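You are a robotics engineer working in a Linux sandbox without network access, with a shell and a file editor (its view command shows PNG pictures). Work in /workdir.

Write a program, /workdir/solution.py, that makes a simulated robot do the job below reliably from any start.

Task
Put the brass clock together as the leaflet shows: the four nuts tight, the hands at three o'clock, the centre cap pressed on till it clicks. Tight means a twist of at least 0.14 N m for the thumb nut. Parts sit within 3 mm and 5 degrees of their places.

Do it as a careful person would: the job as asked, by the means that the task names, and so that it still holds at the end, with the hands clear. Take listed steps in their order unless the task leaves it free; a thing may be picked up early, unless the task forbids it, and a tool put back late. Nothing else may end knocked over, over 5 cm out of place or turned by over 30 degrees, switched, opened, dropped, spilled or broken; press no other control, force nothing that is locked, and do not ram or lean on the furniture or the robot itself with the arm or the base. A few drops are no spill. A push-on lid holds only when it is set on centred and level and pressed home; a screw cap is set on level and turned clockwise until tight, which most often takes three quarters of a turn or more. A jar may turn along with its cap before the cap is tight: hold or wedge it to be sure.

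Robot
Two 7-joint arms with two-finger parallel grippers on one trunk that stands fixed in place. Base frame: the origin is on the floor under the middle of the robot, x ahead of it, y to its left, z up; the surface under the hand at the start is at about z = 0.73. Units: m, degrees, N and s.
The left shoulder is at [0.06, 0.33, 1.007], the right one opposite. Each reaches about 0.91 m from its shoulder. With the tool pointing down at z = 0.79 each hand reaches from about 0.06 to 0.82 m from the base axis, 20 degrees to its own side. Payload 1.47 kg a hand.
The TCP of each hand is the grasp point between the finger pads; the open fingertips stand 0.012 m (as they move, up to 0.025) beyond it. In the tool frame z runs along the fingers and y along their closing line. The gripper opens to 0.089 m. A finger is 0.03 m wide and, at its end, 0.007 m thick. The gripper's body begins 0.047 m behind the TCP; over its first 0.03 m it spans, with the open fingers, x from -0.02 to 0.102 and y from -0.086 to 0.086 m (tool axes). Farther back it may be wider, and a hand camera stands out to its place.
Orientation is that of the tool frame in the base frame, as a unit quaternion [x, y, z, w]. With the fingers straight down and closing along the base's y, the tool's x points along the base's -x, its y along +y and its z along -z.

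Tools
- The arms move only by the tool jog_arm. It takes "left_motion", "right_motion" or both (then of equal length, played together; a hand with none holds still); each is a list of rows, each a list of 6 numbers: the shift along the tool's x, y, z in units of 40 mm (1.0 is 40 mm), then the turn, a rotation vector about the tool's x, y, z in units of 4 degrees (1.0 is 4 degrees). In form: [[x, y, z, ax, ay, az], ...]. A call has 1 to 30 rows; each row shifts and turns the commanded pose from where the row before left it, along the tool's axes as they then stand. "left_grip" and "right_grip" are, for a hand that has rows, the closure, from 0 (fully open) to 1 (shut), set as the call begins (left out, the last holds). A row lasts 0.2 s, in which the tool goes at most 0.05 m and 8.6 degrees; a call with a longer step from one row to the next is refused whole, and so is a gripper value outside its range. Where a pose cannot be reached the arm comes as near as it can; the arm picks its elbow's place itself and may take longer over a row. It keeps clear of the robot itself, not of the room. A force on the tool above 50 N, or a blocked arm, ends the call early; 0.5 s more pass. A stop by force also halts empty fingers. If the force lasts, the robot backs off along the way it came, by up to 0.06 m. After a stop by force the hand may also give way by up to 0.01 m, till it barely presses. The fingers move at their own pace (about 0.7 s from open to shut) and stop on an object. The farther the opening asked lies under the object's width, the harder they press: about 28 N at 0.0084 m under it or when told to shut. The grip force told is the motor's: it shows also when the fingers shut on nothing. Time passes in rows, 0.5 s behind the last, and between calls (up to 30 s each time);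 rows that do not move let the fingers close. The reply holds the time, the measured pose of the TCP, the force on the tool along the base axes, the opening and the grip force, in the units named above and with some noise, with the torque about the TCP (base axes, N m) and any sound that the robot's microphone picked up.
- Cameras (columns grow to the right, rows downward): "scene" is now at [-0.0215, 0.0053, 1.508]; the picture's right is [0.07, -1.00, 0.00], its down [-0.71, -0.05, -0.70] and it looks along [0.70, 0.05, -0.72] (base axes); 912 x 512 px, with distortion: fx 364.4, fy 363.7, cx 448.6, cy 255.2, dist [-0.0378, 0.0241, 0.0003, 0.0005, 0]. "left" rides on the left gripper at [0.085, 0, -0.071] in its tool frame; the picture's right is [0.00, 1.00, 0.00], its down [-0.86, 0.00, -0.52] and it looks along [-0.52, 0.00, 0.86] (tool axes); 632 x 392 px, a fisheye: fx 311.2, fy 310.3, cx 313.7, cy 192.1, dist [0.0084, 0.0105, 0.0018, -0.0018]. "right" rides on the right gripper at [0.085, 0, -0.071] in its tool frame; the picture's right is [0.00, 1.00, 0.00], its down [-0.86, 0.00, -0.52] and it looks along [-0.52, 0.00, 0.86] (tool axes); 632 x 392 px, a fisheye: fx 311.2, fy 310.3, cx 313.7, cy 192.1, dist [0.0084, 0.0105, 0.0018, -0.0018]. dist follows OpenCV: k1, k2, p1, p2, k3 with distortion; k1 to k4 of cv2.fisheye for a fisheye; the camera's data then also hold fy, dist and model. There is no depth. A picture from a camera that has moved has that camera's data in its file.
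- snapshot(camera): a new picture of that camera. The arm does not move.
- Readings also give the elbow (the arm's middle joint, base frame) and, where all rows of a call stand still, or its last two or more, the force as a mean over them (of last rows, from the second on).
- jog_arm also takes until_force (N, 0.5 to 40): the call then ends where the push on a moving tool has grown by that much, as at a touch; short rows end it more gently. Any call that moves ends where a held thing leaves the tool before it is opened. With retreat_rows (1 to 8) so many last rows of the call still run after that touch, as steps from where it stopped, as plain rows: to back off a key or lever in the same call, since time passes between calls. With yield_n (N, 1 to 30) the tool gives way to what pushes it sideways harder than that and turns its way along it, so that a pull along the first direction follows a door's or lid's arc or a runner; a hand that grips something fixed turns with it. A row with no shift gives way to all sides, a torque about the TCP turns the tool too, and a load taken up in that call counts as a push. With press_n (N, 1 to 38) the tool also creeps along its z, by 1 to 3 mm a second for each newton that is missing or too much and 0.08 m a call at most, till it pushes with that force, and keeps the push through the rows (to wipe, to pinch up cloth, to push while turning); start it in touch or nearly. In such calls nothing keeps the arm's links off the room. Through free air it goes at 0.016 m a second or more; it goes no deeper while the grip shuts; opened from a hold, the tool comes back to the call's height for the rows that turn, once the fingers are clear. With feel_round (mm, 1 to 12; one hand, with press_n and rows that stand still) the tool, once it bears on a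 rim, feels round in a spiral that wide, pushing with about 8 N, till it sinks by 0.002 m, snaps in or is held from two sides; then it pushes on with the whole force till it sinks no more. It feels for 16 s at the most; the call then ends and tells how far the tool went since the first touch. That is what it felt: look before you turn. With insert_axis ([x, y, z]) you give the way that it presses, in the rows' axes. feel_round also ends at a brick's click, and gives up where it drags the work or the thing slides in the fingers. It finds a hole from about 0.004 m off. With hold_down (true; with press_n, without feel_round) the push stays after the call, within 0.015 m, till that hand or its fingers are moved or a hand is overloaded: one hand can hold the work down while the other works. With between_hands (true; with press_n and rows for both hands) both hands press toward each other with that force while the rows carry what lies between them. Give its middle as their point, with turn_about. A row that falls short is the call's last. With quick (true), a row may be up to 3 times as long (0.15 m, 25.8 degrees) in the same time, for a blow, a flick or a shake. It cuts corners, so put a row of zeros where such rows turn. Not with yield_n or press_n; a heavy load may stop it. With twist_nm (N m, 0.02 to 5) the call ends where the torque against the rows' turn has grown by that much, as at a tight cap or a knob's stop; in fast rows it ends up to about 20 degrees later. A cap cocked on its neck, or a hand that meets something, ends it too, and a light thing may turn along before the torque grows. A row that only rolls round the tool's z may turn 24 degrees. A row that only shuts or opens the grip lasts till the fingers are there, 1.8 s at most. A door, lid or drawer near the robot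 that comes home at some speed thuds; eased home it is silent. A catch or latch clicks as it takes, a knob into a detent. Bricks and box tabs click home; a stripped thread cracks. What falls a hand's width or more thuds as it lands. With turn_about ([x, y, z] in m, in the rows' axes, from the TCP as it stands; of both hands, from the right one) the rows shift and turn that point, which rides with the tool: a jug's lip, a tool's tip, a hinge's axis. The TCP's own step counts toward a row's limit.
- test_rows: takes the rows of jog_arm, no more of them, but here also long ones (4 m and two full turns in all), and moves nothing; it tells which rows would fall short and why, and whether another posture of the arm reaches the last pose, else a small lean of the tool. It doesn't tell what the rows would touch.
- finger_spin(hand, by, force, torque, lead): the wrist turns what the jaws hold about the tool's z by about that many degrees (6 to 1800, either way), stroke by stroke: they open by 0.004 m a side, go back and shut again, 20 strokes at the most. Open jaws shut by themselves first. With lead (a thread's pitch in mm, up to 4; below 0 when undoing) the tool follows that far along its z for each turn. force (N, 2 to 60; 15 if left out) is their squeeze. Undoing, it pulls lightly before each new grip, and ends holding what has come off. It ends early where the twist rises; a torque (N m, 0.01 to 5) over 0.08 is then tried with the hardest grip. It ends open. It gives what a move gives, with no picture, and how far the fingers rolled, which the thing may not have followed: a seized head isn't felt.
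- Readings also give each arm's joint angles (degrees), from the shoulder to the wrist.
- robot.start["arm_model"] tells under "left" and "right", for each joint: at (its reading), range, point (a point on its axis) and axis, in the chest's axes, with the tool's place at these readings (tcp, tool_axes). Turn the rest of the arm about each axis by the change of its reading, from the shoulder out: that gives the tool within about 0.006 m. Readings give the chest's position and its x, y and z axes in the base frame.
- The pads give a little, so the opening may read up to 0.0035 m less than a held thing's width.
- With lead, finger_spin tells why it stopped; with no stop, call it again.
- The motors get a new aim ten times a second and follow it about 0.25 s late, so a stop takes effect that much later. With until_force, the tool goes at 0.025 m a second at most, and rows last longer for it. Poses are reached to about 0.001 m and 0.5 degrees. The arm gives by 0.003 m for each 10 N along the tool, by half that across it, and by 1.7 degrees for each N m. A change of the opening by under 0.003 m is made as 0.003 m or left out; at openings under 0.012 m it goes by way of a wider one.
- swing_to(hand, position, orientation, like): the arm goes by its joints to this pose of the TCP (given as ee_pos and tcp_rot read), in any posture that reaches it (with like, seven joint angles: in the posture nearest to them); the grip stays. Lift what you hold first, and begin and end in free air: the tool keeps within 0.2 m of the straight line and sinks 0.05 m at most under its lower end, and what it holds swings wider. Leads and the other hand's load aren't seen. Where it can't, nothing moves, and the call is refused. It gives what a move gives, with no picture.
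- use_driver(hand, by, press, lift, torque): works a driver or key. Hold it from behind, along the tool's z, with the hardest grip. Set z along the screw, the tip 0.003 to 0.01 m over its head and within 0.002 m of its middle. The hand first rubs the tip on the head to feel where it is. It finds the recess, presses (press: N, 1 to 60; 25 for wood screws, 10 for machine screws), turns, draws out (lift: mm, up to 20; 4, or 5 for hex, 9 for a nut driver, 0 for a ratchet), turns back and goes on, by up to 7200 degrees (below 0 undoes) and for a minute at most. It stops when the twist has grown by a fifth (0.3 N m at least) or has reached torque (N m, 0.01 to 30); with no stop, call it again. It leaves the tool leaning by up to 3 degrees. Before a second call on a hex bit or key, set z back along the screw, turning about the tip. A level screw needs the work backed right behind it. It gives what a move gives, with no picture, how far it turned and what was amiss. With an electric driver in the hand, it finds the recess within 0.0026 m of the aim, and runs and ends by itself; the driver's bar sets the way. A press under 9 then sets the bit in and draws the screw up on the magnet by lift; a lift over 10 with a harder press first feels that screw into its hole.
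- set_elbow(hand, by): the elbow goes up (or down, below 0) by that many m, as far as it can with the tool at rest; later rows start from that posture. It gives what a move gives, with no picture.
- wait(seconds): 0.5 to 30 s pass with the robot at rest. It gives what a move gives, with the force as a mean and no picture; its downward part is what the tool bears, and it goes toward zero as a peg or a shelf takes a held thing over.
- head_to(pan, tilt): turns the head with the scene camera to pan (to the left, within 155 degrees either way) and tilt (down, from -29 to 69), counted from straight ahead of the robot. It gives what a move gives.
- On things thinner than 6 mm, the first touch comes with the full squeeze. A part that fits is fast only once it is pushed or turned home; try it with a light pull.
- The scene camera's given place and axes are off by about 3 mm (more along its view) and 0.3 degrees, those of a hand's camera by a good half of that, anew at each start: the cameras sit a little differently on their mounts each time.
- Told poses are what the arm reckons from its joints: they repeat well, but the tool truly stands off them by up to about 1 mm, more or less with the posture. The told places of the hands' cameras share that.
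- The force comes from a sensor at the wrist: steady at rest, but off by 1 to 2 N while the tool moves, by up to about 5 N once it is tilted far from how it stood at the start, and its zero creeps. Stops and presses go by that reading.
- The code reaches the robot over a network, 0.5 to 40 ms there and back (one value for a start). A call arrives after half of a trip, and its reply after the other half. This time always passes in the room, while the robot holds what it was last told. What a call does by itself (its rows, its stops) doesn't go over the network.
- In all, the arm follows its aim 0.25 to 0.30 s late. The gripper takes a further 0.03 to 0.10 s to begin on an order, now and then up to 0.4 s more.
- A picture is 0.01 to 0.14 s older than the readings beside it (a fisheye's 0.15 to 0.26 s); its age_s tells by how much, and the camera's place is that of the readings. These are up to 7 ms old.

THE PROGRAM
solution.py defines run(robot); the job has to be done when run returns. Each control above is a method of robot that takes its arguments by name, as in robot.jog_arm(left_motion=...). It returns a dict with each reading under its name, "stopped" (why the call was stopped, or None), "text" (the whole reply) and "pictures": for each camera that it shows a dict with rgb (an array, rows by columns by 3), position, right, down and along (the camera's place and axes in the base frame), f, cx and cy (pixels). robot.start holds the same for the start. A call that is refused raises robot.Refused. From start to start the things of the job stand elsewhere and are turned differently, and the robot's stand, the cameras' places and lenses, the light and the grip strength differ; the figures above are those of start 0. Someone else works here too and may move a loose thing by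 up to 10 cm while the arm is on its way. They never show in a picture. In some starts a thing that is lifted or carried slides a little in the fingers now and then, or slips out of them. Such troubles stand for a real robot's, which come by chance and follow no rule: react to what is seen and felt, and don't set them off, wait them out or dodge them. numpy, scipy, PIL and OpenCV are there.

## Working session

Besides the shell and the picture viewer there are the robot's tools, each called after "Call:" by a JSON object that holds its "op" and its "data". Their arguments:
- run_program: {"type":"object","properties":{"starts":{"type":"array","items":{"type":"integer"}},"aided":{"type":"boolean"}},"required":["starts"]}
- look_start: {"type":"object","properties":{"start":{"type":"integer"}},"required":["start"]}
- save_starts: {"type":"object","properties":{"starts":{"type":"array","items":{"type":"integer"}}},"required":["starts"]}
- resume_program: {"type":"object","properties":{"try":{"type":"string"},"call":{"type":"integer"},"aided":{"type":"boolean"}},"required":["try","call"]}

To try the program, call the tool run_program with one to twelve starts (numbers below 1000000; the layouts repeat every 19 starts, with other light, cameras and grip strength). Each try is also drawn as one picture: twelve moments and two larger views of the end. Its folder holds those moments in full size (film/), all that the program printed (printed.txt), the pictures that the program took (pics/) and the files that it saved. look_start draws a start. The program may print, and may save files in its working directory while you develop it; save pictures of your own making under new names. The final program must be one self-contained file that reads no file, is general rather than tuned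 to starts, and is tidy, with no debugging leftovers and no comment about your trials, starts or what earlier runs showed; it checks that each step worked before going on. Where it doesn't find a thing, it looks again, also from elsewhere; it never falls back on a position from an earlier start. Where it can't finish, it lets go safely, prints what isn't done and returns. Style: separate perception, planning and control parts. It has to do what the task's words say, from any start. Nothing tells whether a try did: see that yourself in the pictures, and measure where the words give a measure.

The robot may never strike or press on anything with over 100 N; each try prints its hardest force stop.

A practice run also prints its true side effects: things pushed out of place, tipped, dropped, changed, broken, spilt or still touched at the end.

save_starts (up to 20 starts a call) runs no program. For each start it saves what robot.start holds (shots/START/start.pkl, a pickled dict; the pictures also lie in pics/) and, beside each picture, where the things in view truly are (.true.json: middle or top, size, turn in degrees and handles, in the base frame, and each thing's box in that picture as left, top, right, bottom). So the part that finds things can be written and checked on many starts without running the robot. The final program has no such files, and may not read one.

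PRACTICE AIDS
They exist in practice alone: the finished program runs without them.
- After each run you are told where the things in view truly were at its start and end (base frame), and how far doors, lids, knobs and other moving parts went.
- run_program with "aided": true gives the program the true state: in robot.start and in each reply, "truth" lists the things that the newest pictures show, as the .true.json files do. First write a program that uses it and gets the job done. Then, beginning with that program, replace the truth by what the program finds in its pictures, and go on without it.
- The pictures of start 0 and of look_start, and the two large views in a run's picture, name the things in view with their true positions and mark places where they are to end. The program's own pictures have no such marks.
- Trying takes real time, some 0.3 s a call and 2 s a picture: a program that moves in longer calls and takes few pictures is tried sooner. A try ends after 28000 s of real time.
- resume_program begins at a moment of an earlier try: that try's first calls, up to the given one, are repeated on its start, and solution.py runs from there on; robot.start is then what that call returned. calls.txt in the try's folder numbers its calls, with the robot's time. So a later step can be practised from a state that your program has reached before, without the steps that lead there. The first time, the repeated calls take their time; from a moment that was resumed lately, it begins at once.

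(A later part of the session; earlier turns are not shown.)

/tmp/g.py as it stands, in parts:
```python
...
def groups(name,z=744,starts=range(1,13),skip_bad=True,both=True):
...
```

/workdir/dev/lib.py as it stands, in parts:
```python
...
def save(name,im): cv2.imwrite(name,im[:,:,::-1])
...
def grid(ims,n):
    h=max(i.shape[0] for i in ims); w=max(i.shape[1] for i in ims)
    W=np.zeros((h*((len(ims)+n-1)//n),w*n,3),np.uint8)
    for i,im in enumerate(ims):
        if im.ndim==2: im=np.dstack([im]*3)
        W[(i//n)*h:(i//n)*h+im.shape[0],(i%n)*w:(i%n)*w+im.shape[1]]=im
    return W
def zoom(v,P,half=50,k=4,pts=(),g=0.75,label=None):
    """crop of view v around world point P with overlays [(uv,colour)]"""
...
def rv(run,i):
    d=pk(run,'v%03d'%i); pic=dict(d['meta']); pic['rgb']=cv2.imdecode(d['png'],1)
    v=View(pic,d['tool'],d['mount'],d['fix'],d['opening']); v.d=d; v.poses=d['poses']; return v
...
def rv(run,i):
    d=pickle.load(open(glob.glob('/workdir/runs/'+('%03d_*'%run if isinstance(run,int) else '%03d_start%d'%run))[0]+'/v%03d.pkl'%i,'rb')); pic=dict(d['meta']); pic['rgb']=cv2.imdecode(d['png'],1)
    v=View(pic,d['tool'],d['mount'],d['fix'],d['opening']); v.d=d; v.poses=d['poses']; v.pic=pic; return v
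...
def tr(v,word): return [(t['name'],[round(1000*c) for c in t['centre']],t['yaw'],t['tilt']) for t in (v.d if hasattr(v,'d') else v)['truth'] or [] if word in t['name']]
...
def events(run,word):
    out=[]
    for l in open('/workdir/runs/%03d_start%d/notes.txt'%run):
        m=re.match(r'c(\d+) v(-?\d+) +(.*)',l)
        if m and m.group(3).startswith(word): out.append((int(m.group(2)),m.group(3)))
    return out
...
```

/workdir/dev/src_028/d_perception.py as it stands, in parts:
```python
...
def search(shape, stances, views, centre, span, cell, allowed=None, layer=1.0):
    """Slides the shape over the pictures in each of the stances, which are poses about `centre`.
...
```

```bash
cd /workdir && cp -r dev/src dev/src_029 && cat > /tmp/s2.py <<'EOF'
import re,glob,numpy as np
n=0;lifts=0
for f in sorted(glob.glob('runs/01[6-9]_*/notes.txt')+glob.glob('runs/02[0-289]_*/notes.txt')):
    L=open(f).read().split('\n'); g=None
    for i,l in enumerate(L):
        m=re.search(r'gripped w.*?\((\S+) (\S+) (\S+) yaw',l)
        if m: g=np.array([float(x) for x in m.groups()]); lifts+=1
        m=re.search(r'LOST (.*?) \((\S+) (\S+) (\S+) yaw',l)
        if m and g is not None:
            p=np.array([float(x) for x in m.groups()[1:]]); n+=1
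            nxt=next((x for x in L[i+1:] if re.search('take '+m[1]+'|examined|seated',x)),'')
            print(f[5:-10],m[1],'up %.0f side %.0f'%(p[2]-g[2],np.hypot(*(p-g)[:2])),'|',re.sub(r'^c\d+ v\d+ +','',nxt)[:120])
print(n,lifts)
EOF
python /tmp/s2.py
```

```text
019_start11 anchor up 105 side 381 | take anchor right yaw 107 lean 0 (559.42 -80.55 730.00 yaw 22.21) s0.20 n119 [4.00 3.35 -0.00]
019_start11 nut 1 up 110 side 1 | seated 0.86 74 (0.13 0.08 -0.89 yaw -0.00)
019_start4 nut 2 up 27 side 0 | seated 0.96 74 (-0.10 0.26 0.45 yaw -0.00)
019_start4 dial up 75 side 384 | seated 0.35 100 (-0.01 -0.05 1.58 yaw -3.28)
019_start6 pillar 2 up 30 side 1 | take pillar 2 right yaw 45 lean 0 (634.44 -148.17 730.03 yaw -0.11) s0.52 n54 [-2.85 -4.31 0.03]
019_start7 dial up 67 side 349 | seated 0.66 108 (0.07 -0.25 0.16 yaw 0.00)
020_start11 dial up 91 side 45 | take dial right yaw 1 lean 18 (768.00 -292.82 729.70 yaw 30.98) s0.97 n370 [-1.40 -0.08 -0.09]
020_start11 pillar 1 up 29 side 0 | take pillar 1 right yaw -0 lean 6 (719.78 -326.73 730.01 yaw 0.00) s0.40 n60 [1.03 0.44 -0.00]
021_start14 barrel up 108 side 1 | take barrel left yaw 13 lean 6 (775.64 423.75 743.88 yaw 12.96) s0.89 n200 [-0.10 -0.13 -0.12]
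021_start14 large wheel up 28 side 0 | take large wheel left yaw -2 lean 12 (795.75 331.98 744.09 yaw 12.96) s0.92 n159 [-1.30 0.50 0.09]
021_start14 nut 3 up 59 side 306 | seated 0.61 74 (-0.01 -0.11 6.03 yaw -0.00)
022_start15 large wheel up 107 side 1 | take large wheel left yaw -7 lean 0 (713.52 293.52 744.01 yaw -22.45) s0.43 n159 [-3.65 -0.61 0.01]
022_start16 medium wheel up 91 side 1 | take medium wheel left yaw 2 lean 24 (854.30 290.88 743.98 yaw 32.01) s0.29 n139 [11.27 -1.09 -0.02]
022_start17 nut 3 up 30 side 0 | take nut 3 right yaw 22 lean 0 (579.68 -198.92 743.93 yaw -7.56) s0.92 n73 [-0.50 -0.41 -0.07]
028_start101 anchor up 107 side 375 | examined anchor (618.36 217.66 743.65 yaw -177.57 tilt 101.8) s0.78 n531 middle [628.36 198.10 739.05] heading -63
028_start101 anchor up 30 side 1 | take anchor left yaw -96 lean -5 (597.75 493.42 742.69 yaw 146.23 tilt 100.8) s0.24 n189 [0.34 -0.75 -0.00]
028_start104 cap up 12 side 104 | seated 0.74 175 (-0.02 -0.05 -0.38 yaw -2.56)
028_start104 dial up 119 side 0 | take dial right yaw 23 lean 0 (762.29 -316.70 729.99 yaw -110.97) s0.11 n370 [-10.03 -4.78 -0.01]
028_start105 pillar 3 up 109 side 93 | examined pillar 3 (633.58 -170.33 750.97 yaw 10.28 tilt 90.9) s0.87 n229 middle [656.16 -166.25 750.62] heading 10
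028_start109 anchor up 88 side 1 | examined anchor (684.73 403.10 744.40 yaw -65.76 tilt 0.7) s0.68 n506 middle [684.67 402.85 766.85] heading -105
028_start109 nut 1 up 28 side 0 | take nut 1 left yaw -79 lean -0 (619.08 -81.33 730.07 yaw 40.70) s0.85 n74 [-1.14 0.08 0.07]
028_start109 nut 2 up 31 side 1 | take nut 2 right yaw 41 lean -0 (600.04 -180.10 744.02 yaw -4.30) s0.89 n74 [-0.08 1.03 0.02]
028_start109 nut 4 up 97 side 1 | take nut 4 right yaw 11 lean -0 (594.68 -270.90 743.97 yaw -4.30) s0.89 n73 [1.07 0.03 -0.03]
029_start109 nut 1 up 30 side 0 | take nut 1 right yaw 41 lean -0 (605.13 -139.84 744.02 yaw -4.30) s0.86 n73 [1.42 -3.49 0.02]
029_start109 nut 1 up 29 side 0 | take nut 1 left yaw -79 lean -0 (621.29 -81.32 730.07 yaw 10.70) s0.90 n73 [0.06 -0.05 0.07]
25 795
```

```bash
cd /workdir && cat dev/src/b_shapes.py | sed -n 110,191p; cat dev/x_drop.py
```

```text
        enter, leave, crosses = sight_line(points, eye, self.low, self.high)
        start, span = (enter - self.centre)[:, :2], (leave - enter)[:, :2]
        share = np.clip(-np.sum(start * span, 1) / np.maximum(np.sum(span * span, 1), 1e-9), 0, 1)
        return crosses & (norm(start + share[:, None] * span) < self.radius + margin)


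class Slab(Prism):
    """A flat figure with a thickness; `size` bounds the figure."""

    def __init__(self, figure, size, low, high, show="outline", spacing=3.0):
        self.figure = figure
        ticks = np.arange(-size, size, 0.25)
        inside = figure(np.stack(np.meshgrid(ticks, ticks), -1)) < 0
        chains = cv2.findContours(inside.astype(np.uint8), cv2.RETR_LIST, cv2.CHAIN_APPROX_NONE)[0]
        rim = np.concatenate([ticks[chain[::int(np.clip(len(chain) / 12, 1, spacing / 0.28)), 0]] for chain in chains])
        for _ in range(2):
            slope = np.stack([figure(rim + step) - figure(rim - step) for step in 0.4 * np.eye(2)], 1) / 0.8
            outward = slope / np.maximum(norm(slope), 1e-6)[:, None]
            rim = rim - figure(rim)[:, None] * outward
        smooth = norm(slope) > 0.97
        super().__init__(np.pad(rim[smooth], ((0, 0), (0, 1))), np.pad(outward[smooth], ((0, 0), (0, 1))), low, high, show)
        face = np.stack(np.meshgrid(ticks[::20], ticks[::20], [0.0]), -1).reshape(-1, 3)
        self.cloud = np.concatenate([self.rim + low * UP, self.rim + high * UP, face[figure(face) < 0] + high * UP])

    def hides(self, points, eye, margin):
        enter, leave, crosses = sight_line(points, eye, self.low, self.high)
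        hidden = np.zeros(len(points), bool)
        if crosses.any():
            probes = enter[crosses] + np.linspace(0, 1, 5)[:, None, None] * (leave - enter)[crosses]
            hidden[crosses] = self.figure(probes).min(0) < margin
        return hidden


class Shape:
    def __init__(self, *solids):
        self.solids = solids
        self.cloud = np.concatenate([solid.cloud for solid in solids])
        self.radius, self.top = norm(self.cloud[:, :2]).max(), self.cloud[:, 2].max()

    def middle(self, pose):
        return apply(pose, [0, 0, self.top / 2])

    def resting(self, axes):
        """The pose with those axes in which the shape lies on the level z = 0, its middle over the origin."""
        return frame(axes, -np.r_[axes[:2, 2] * self.top / 2, (self.cloud @ axes[2]).min()])

    def stable_tilts(self):
        """The axes with which the shape comes to rest on a level top."""
        axes = np.array([[turn([0, tilt, 0]) @ turn(twist * UP) for twist in range(0, 360, 4)] for tilt in range(15, 160, 3)])
        heights = -(axes[..., 2, :] @ (self.cloud - self.middle(np.eye(4))).T).min(-1)
        return [np.eye(3), turn([0, 180, 0]), *axes[heights == minimum_filter(heights, 5, mode=("nearest", "wrap"))]]

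    @cached_property
    def lying(self):
        """The shape with the edges that show once it has fallen over."""
        solids = [copy(solid) for solid in self.solids]
        for rod in (solid for solid in solids if isinstance(solid, Rod)):
            rod.show = (rod.show.replace("outline", "") + " foot" if rod.low == 0 else rod.show) + " sides"
        return Shape(*solids)

    def edges(self, eye):
        """The edges that an eye sees; both are in the shape's own frame."""
        edges = Edges.joined(solid.edges(eye) for solid in self.solids)
        return edges.only(~self.hides(edges.points, eye, -0.2))

    def hides(self, points, eye, margin):
        return np.any([solid.hides(points, eye, margin) for solid in self.solids], axis=0)


class Placed:
    """A shape at a pose, as a solid of a larger shape."""

    def __init__(self, shape, pose):
        self.shape, self.pose, self.cloud = shape, pose, apply(pose, shape.cloud)

    def edges(self, eye):
        return self.shape.edges(apply(inverse(self.pose), eye)).placed(self.pose)

    def hides(self, points, eye, margin):
        return self.shape.hides(apply(inverse(self.pose), points), apply(inverse(self.pose), eye), margin)



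def _drop_steps(self):
    bench, rig, handler = self.bench, self.rig, self.handler
    rng = np.random.default_rng(int(abs(self.robot.start["right_ee_pos"][0]) * 1e4))
    def drop(part):
        plan = plan_transfer(bench, part, part.pose)
        handler.take(part, plan)
        arm = part.carrier
        handler.lift(arm)
        off = rng.uniform(1.0, 4.5) * heading(rng.uniform(0, 360))
        arm.move(nudged(arm.aim, [*off, *rng.normal(0, 2, 2), 0], part.pose))
        arm.set_jaws(part.grip.width + 10)
        part.carrier, part.place = part.origin
        arm.rest(1.5)
        first = DEV["views"]
        for yaw in (0, 50, -50):
            rig.look_at(arm, tool_axes(bearing(part.pose[:3, 3] - SHOULDERS[arm.side]) + yaw, 10), part.pose[:3, 3] + 10 * UP, FULL_OPENING, 22)
        note("DROP", part.name, first, off)
    def safe(part):
        def step():
            try: drop(part)
            except (Setback, self.robot.Refused) as e:
                note("SKIP", part.name, e); handler.free_hands()
        return step
    parts = [*bench.wheels, bench.hour_wheel, *bench.hands, bench.nuts[3], bench.nuts[1], bench.pillars[3], bench.pillars[0], bench.pillars[2], bench.cap, bench.dial, bench.front]
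    return _steps(self)[:5] + [("drop " + p.name, safe(p)) for p in parts] + [("overview", self.lookout.overview)]
_steps = Clockmaker.steps
Clockmaker.steps = _drop_steps
```

```bash
cd /workdir && ls -d runs/023* && cat > /tmp/s3.py <<'EOF'
exec(open('/workdir/dev/lib.py').read())
ims=[]
for d in sorted(glob.glob('/workdir/runs/023_*')):
    s=int(d.split('start')[1])
    for i,e in events((23,s),'DROP'):
        m=re.match(r'DROP (.*?) (\d+) \[',e); name=m[1]
        if re.search('nut|cap|hand|hour|dial|front',name):
            v=rv((23,s),int(m[2])); p=v.poses[name]
            word={'nut':'nut','cap':'cap'}.get(name.split()[0],name)
            print(s,name,p[:3,3].round(0),tr(v,word))
            ims.append(zoom(v,p[:3,3],100,1,label='%d %s'%(s,name)))
save('/tmp/a.png',grid(ims,8))
EOF
python /tmp/s3.py
```

```text
runs/023_start15
runs/023_start20
runs/023_start27
runs/023_start28
15 escape wheel [633. 334. 744.] [('escape wheel', [633, 333, 767], -78.0, 0)]
15 hour wheel [603. 260. 744.] [('hour wheel', [266, 895, 10], 147.0, 126)]
15 hour hand [ 594. -267.  744.] [('hour hand', [555, -236, 748], -118.0, 180)]
15 minute hand [ 592. -308.  744.] [('minute hand', [636, -337, 734], -86.0, 0)]
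15 nut 2 [ 578. -127.  744.] [('minute hand', [636, -337, 734], -86.0, 0), ('thumb nut', [581, -82, 750], -93.0, 0)]
15 cap [709. -81. 730.] [('escape wheel', [633, 333, 767], -78.0, 0)]
15 dial [ 876. -310.  730.] [('clock dial', [900, -429, 739], 120.0, 180)]
15 front plate [ 819. -140.  748.] [('clock front plate', [827, -140, 752], -90.0, 0)]
20 escape wheel [618. 313. 744.] [('escape wheel', [610, 357, 764], -134.0, 42)]
20 hour wheel [629. 233. 744.] [('hour wheel', [565, 101, 738], -60.0, 180)]
20 hour hand [ 601. -318.  744.] [('hour hand', [618, -302, 748], 51.0, 180)]
20 minute hand [ 595. -358.  744.] [('minute hand', [615, -363, 748], -99.0, 0)]
20 nut 4 [ 586. -266.  744.] [('minute hand', [615, -363, 748], -99.0, 0), ('thumb nut', [605, -134, 750], -99.0, 0)]
20 nut 2 [ 599. -177.  744.] [('minute hand', [615, -363, 748], -99.0, 0), ('thumb nut', [605, -134, 750], -99.0, 0)]
20 cap [620. 131. 730.] [('escape wheel', [610, 357, 764], -134.0, 42)]
20 dial [ 815. -297.  730.] [('clock dial', [727, -394, 739], -4.0, 180)]
20 front plate [ 820. -127.  748.] [('clock front plate', [827, -127, 752], -88.0, 0)]
27 escape wheel [628. 333. 744.] [('escape wheel', [505, 281, 12], -116.0, 109)]
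27 hour wheel [631. 253. 744.] [('hour wheel', [776, 285, 740], -84.0, 127)]
27 hour hand [ 623. -273.  744.] [('hour hand', [638, -273, 748], -88.0, 0)]
27 minute hand [ 624. -314.  744.] [('minute hand', [604, -370, 734], -16.0, 180)]
27 nut 4 [ 600. -225.  744.] [('minute hand', [604, -370, 734], -16.0, 180), ('thumb nut', [597, -89, 750], -89.0, 0), ('thumb nut', [598, -134, 750], -89.0, 0)]
27 nut 2 [ 598. -135.  744.] [('minute hand', [604, -370, 734], -16.0, 180), ('thumb nut', [597, -89, 750], -89.0, 0), ('thumb nut', [598, -133, 750], -90.0, 0)]
27 cap [570. 150. 730.] []
27 dial [ 763. -302.  730.] [('clock dial', [683, -240, 762], -154.0, 170)]
27 front plate [ 793. -137.  748.] [('clock front plate', [806, -141, 752], -87.0, 0)]
28 escape wheel [586. 305. 744.] [('escape wheel', [604, 302, 764], -123.0, 41)]
28 hour wheel [596. 226. 744.] [('hour wheel', [601, 131, 740], 59.0, 127)]
28 hour hand [ 631. -284.  744.] [('hour hand', [636, -241, 748], 136.0, 180)]
28 minute hand [ 633. -325.  744.] [('minute hand', [660, -301, 748], 75.0, 180)]
28 nut 2 [ 600. -146.  744.] [('minute hand', [660, -301, 748], 75.0, 180), ('thumb nut', [598, -101, 750], -87.0, 0)]
28 cap [583. 140. 730.] [('escape wheel', [589, 283, 764], -120.0, 41)]
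28 dial [ 772. -312.  730.] [('clock dial', [684, -381, 748], -21.0, 171)]
28 front plate [ 811. -139.  748.] [('clock front plate', [822, -133, 752], -87.0, 0)]
```

View /tmp/a.png

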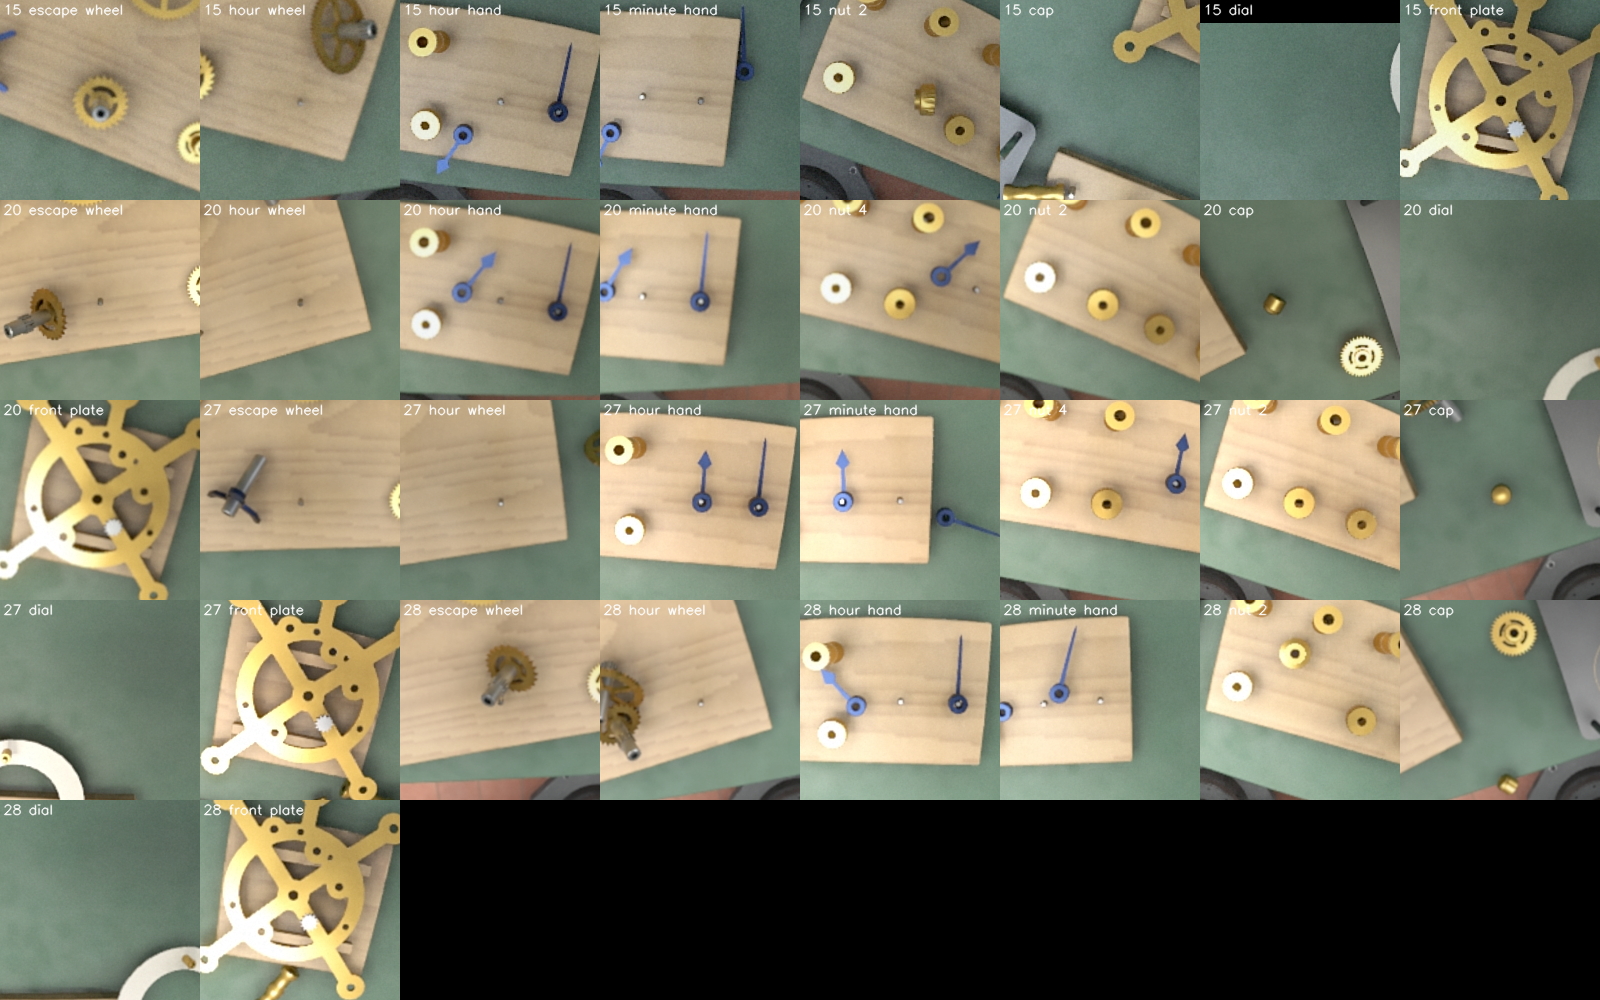

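```bash
cd /workdir && ls dev dev/src && wc -l dev/src/*.py && cat dev/build.py && cat dev/lint.py
```

```text
dev:
base.py
build.py
cal19.pkl
cal9.pkl
cal9b.pkl
devaid.py
drops.pkl
e1.py
e2.py
e3.py
e4.py
e5.py
e6.py
ed.py
fp9.pkl
geo.py
kin.py
leaf.py
lib.py
lint.py
meas.py
src
src_016
src_019
src_020
src_021
src_022
src_023
src_025
src_028
src_029
v.py
x1.py
x2.py
x3.py
x4.py
x_drop.py
x_drop2.py

dev/src:
a_geometry.py
b_shapes.py
c_kit.py
d_perception.py
e_planning.py
f_control.py
g_job.py
   145 dev/src/a_geometry.py
   191 dev/src/b_shapes.py
   267 dev/src/c_kit.py
   429 dev/src/d_perception.py
   284 dev/src/e_planning.py
   277 dev/src/f_control.py
   592 dev/src/g_job.py
  2185 total
"""python dev/build.py [final] [until=STEP] [from=RUN:STEP] [off=dict] [extra=file]"""
import sys, glob, base64, zlib, pickle, re
A=dict(a.split('=',1) if '=' in a else (a,1) for a in sys.argv[1:])
src=''.join(open(f).read() for f in sorted(glob.glob('/workdir/dev/src/*.py')))
if 'final' in A:
    src=''.join(l for l in src.splitlines(True) if not l.rstrip().endswith('#dev'))
else:
    state=''
    if 'from' in A:
        run,step=A['from'].split(':'); d=glob.glob('/workdir/runs/%s*'%run)[0] if '_' not in run else '/workdir/runs/'+run
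        raw=open(d+'/state_%s.pkl'%step.replace(' ','_'),'rb').read(); state=base64.b64encode(zlib.compress(raw)).decode()
        print('resume: try',d.split('/')[-1],'call',pickle.loads(raw)['dev']['calls'])
    src+='\n\n'+open('/workdir/dev/devaid.py').read()+'DEV_UNTIL = %r\nDEV_STATE = %r\n'%(A.get('until'),state)
    src+='DEV_SKIP = %r\n'%A.get('skip','').split(',')
    if 'extra' in A: src+=open(A['extra']).read()
open('/workdir/solution.py','w').write(src); compile(src,'solution.py','exec')
"""undefined globals / attributes, unused names in solution.py"""
import ast,builtins,dis,re,sys
src=open('/workdir/solution.py').read(); ns={}; code=compile(src,'s','exec'); exec(code,ns)
def walk(c):
    yield c
    for k in c.co_consts:
        if hasattr(k,'co_code'): yield from walk(k)
for c in walk(code):
    for i in dis.get_instructions(c):
        if i.opname=='LOAD_GLOBAL' and i.argval not in ns and not hasattr(builtins,i.argval): print('undefined',i.argval,'in',c.co_name)
t=ast.parse(src); import numpy as np, cv2, scipy.spatial, scipy.fft
defined={n.name for n in ast.walk(t) if isinstance(n,(ast.FunctionDef,ast.ClassDef))}|{n.attr for n in ast.walk(t) if isinstance(n,ast.Attribute) and isinstance(n.ctx,ast.Store)}|{n.id for n in ast.walk(t) if isinstance(n,ast.Name) and isinstance(n.ctx,ast.Store)}
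known=set().union(*map(dir,(np,np.ndarray,np.linalg,cv2,list,dict,str,set,re,scipy.fft,scipy.spatial.cKDTree,ns['Rotation'],np.add)))
print('unknown attrs',sorted({n.attr for n in ast.walk(t) if isinstance(n,ast.Attribute)}-defined-known))
used={n.attr for n in ast.walk(t) if isinstance(n,ast.Attribute) and isinstance(n.ctx,ast.Load)}|{n.id for n in ast.walk(t) if isinstance(n,ast.Name) and isinstance(n.ctx,ast.Load)}
imports={a.asname or a.name for n in ast.walk(t) if isinstance(n,(ast.Import,ast.ImportFrom)) for a in n.names}
print('unused',sorted((defined|imports)-used))
print('lines',src.count('\n'),'long',sum(len(l)>125 for l in src.split('\n')))
```

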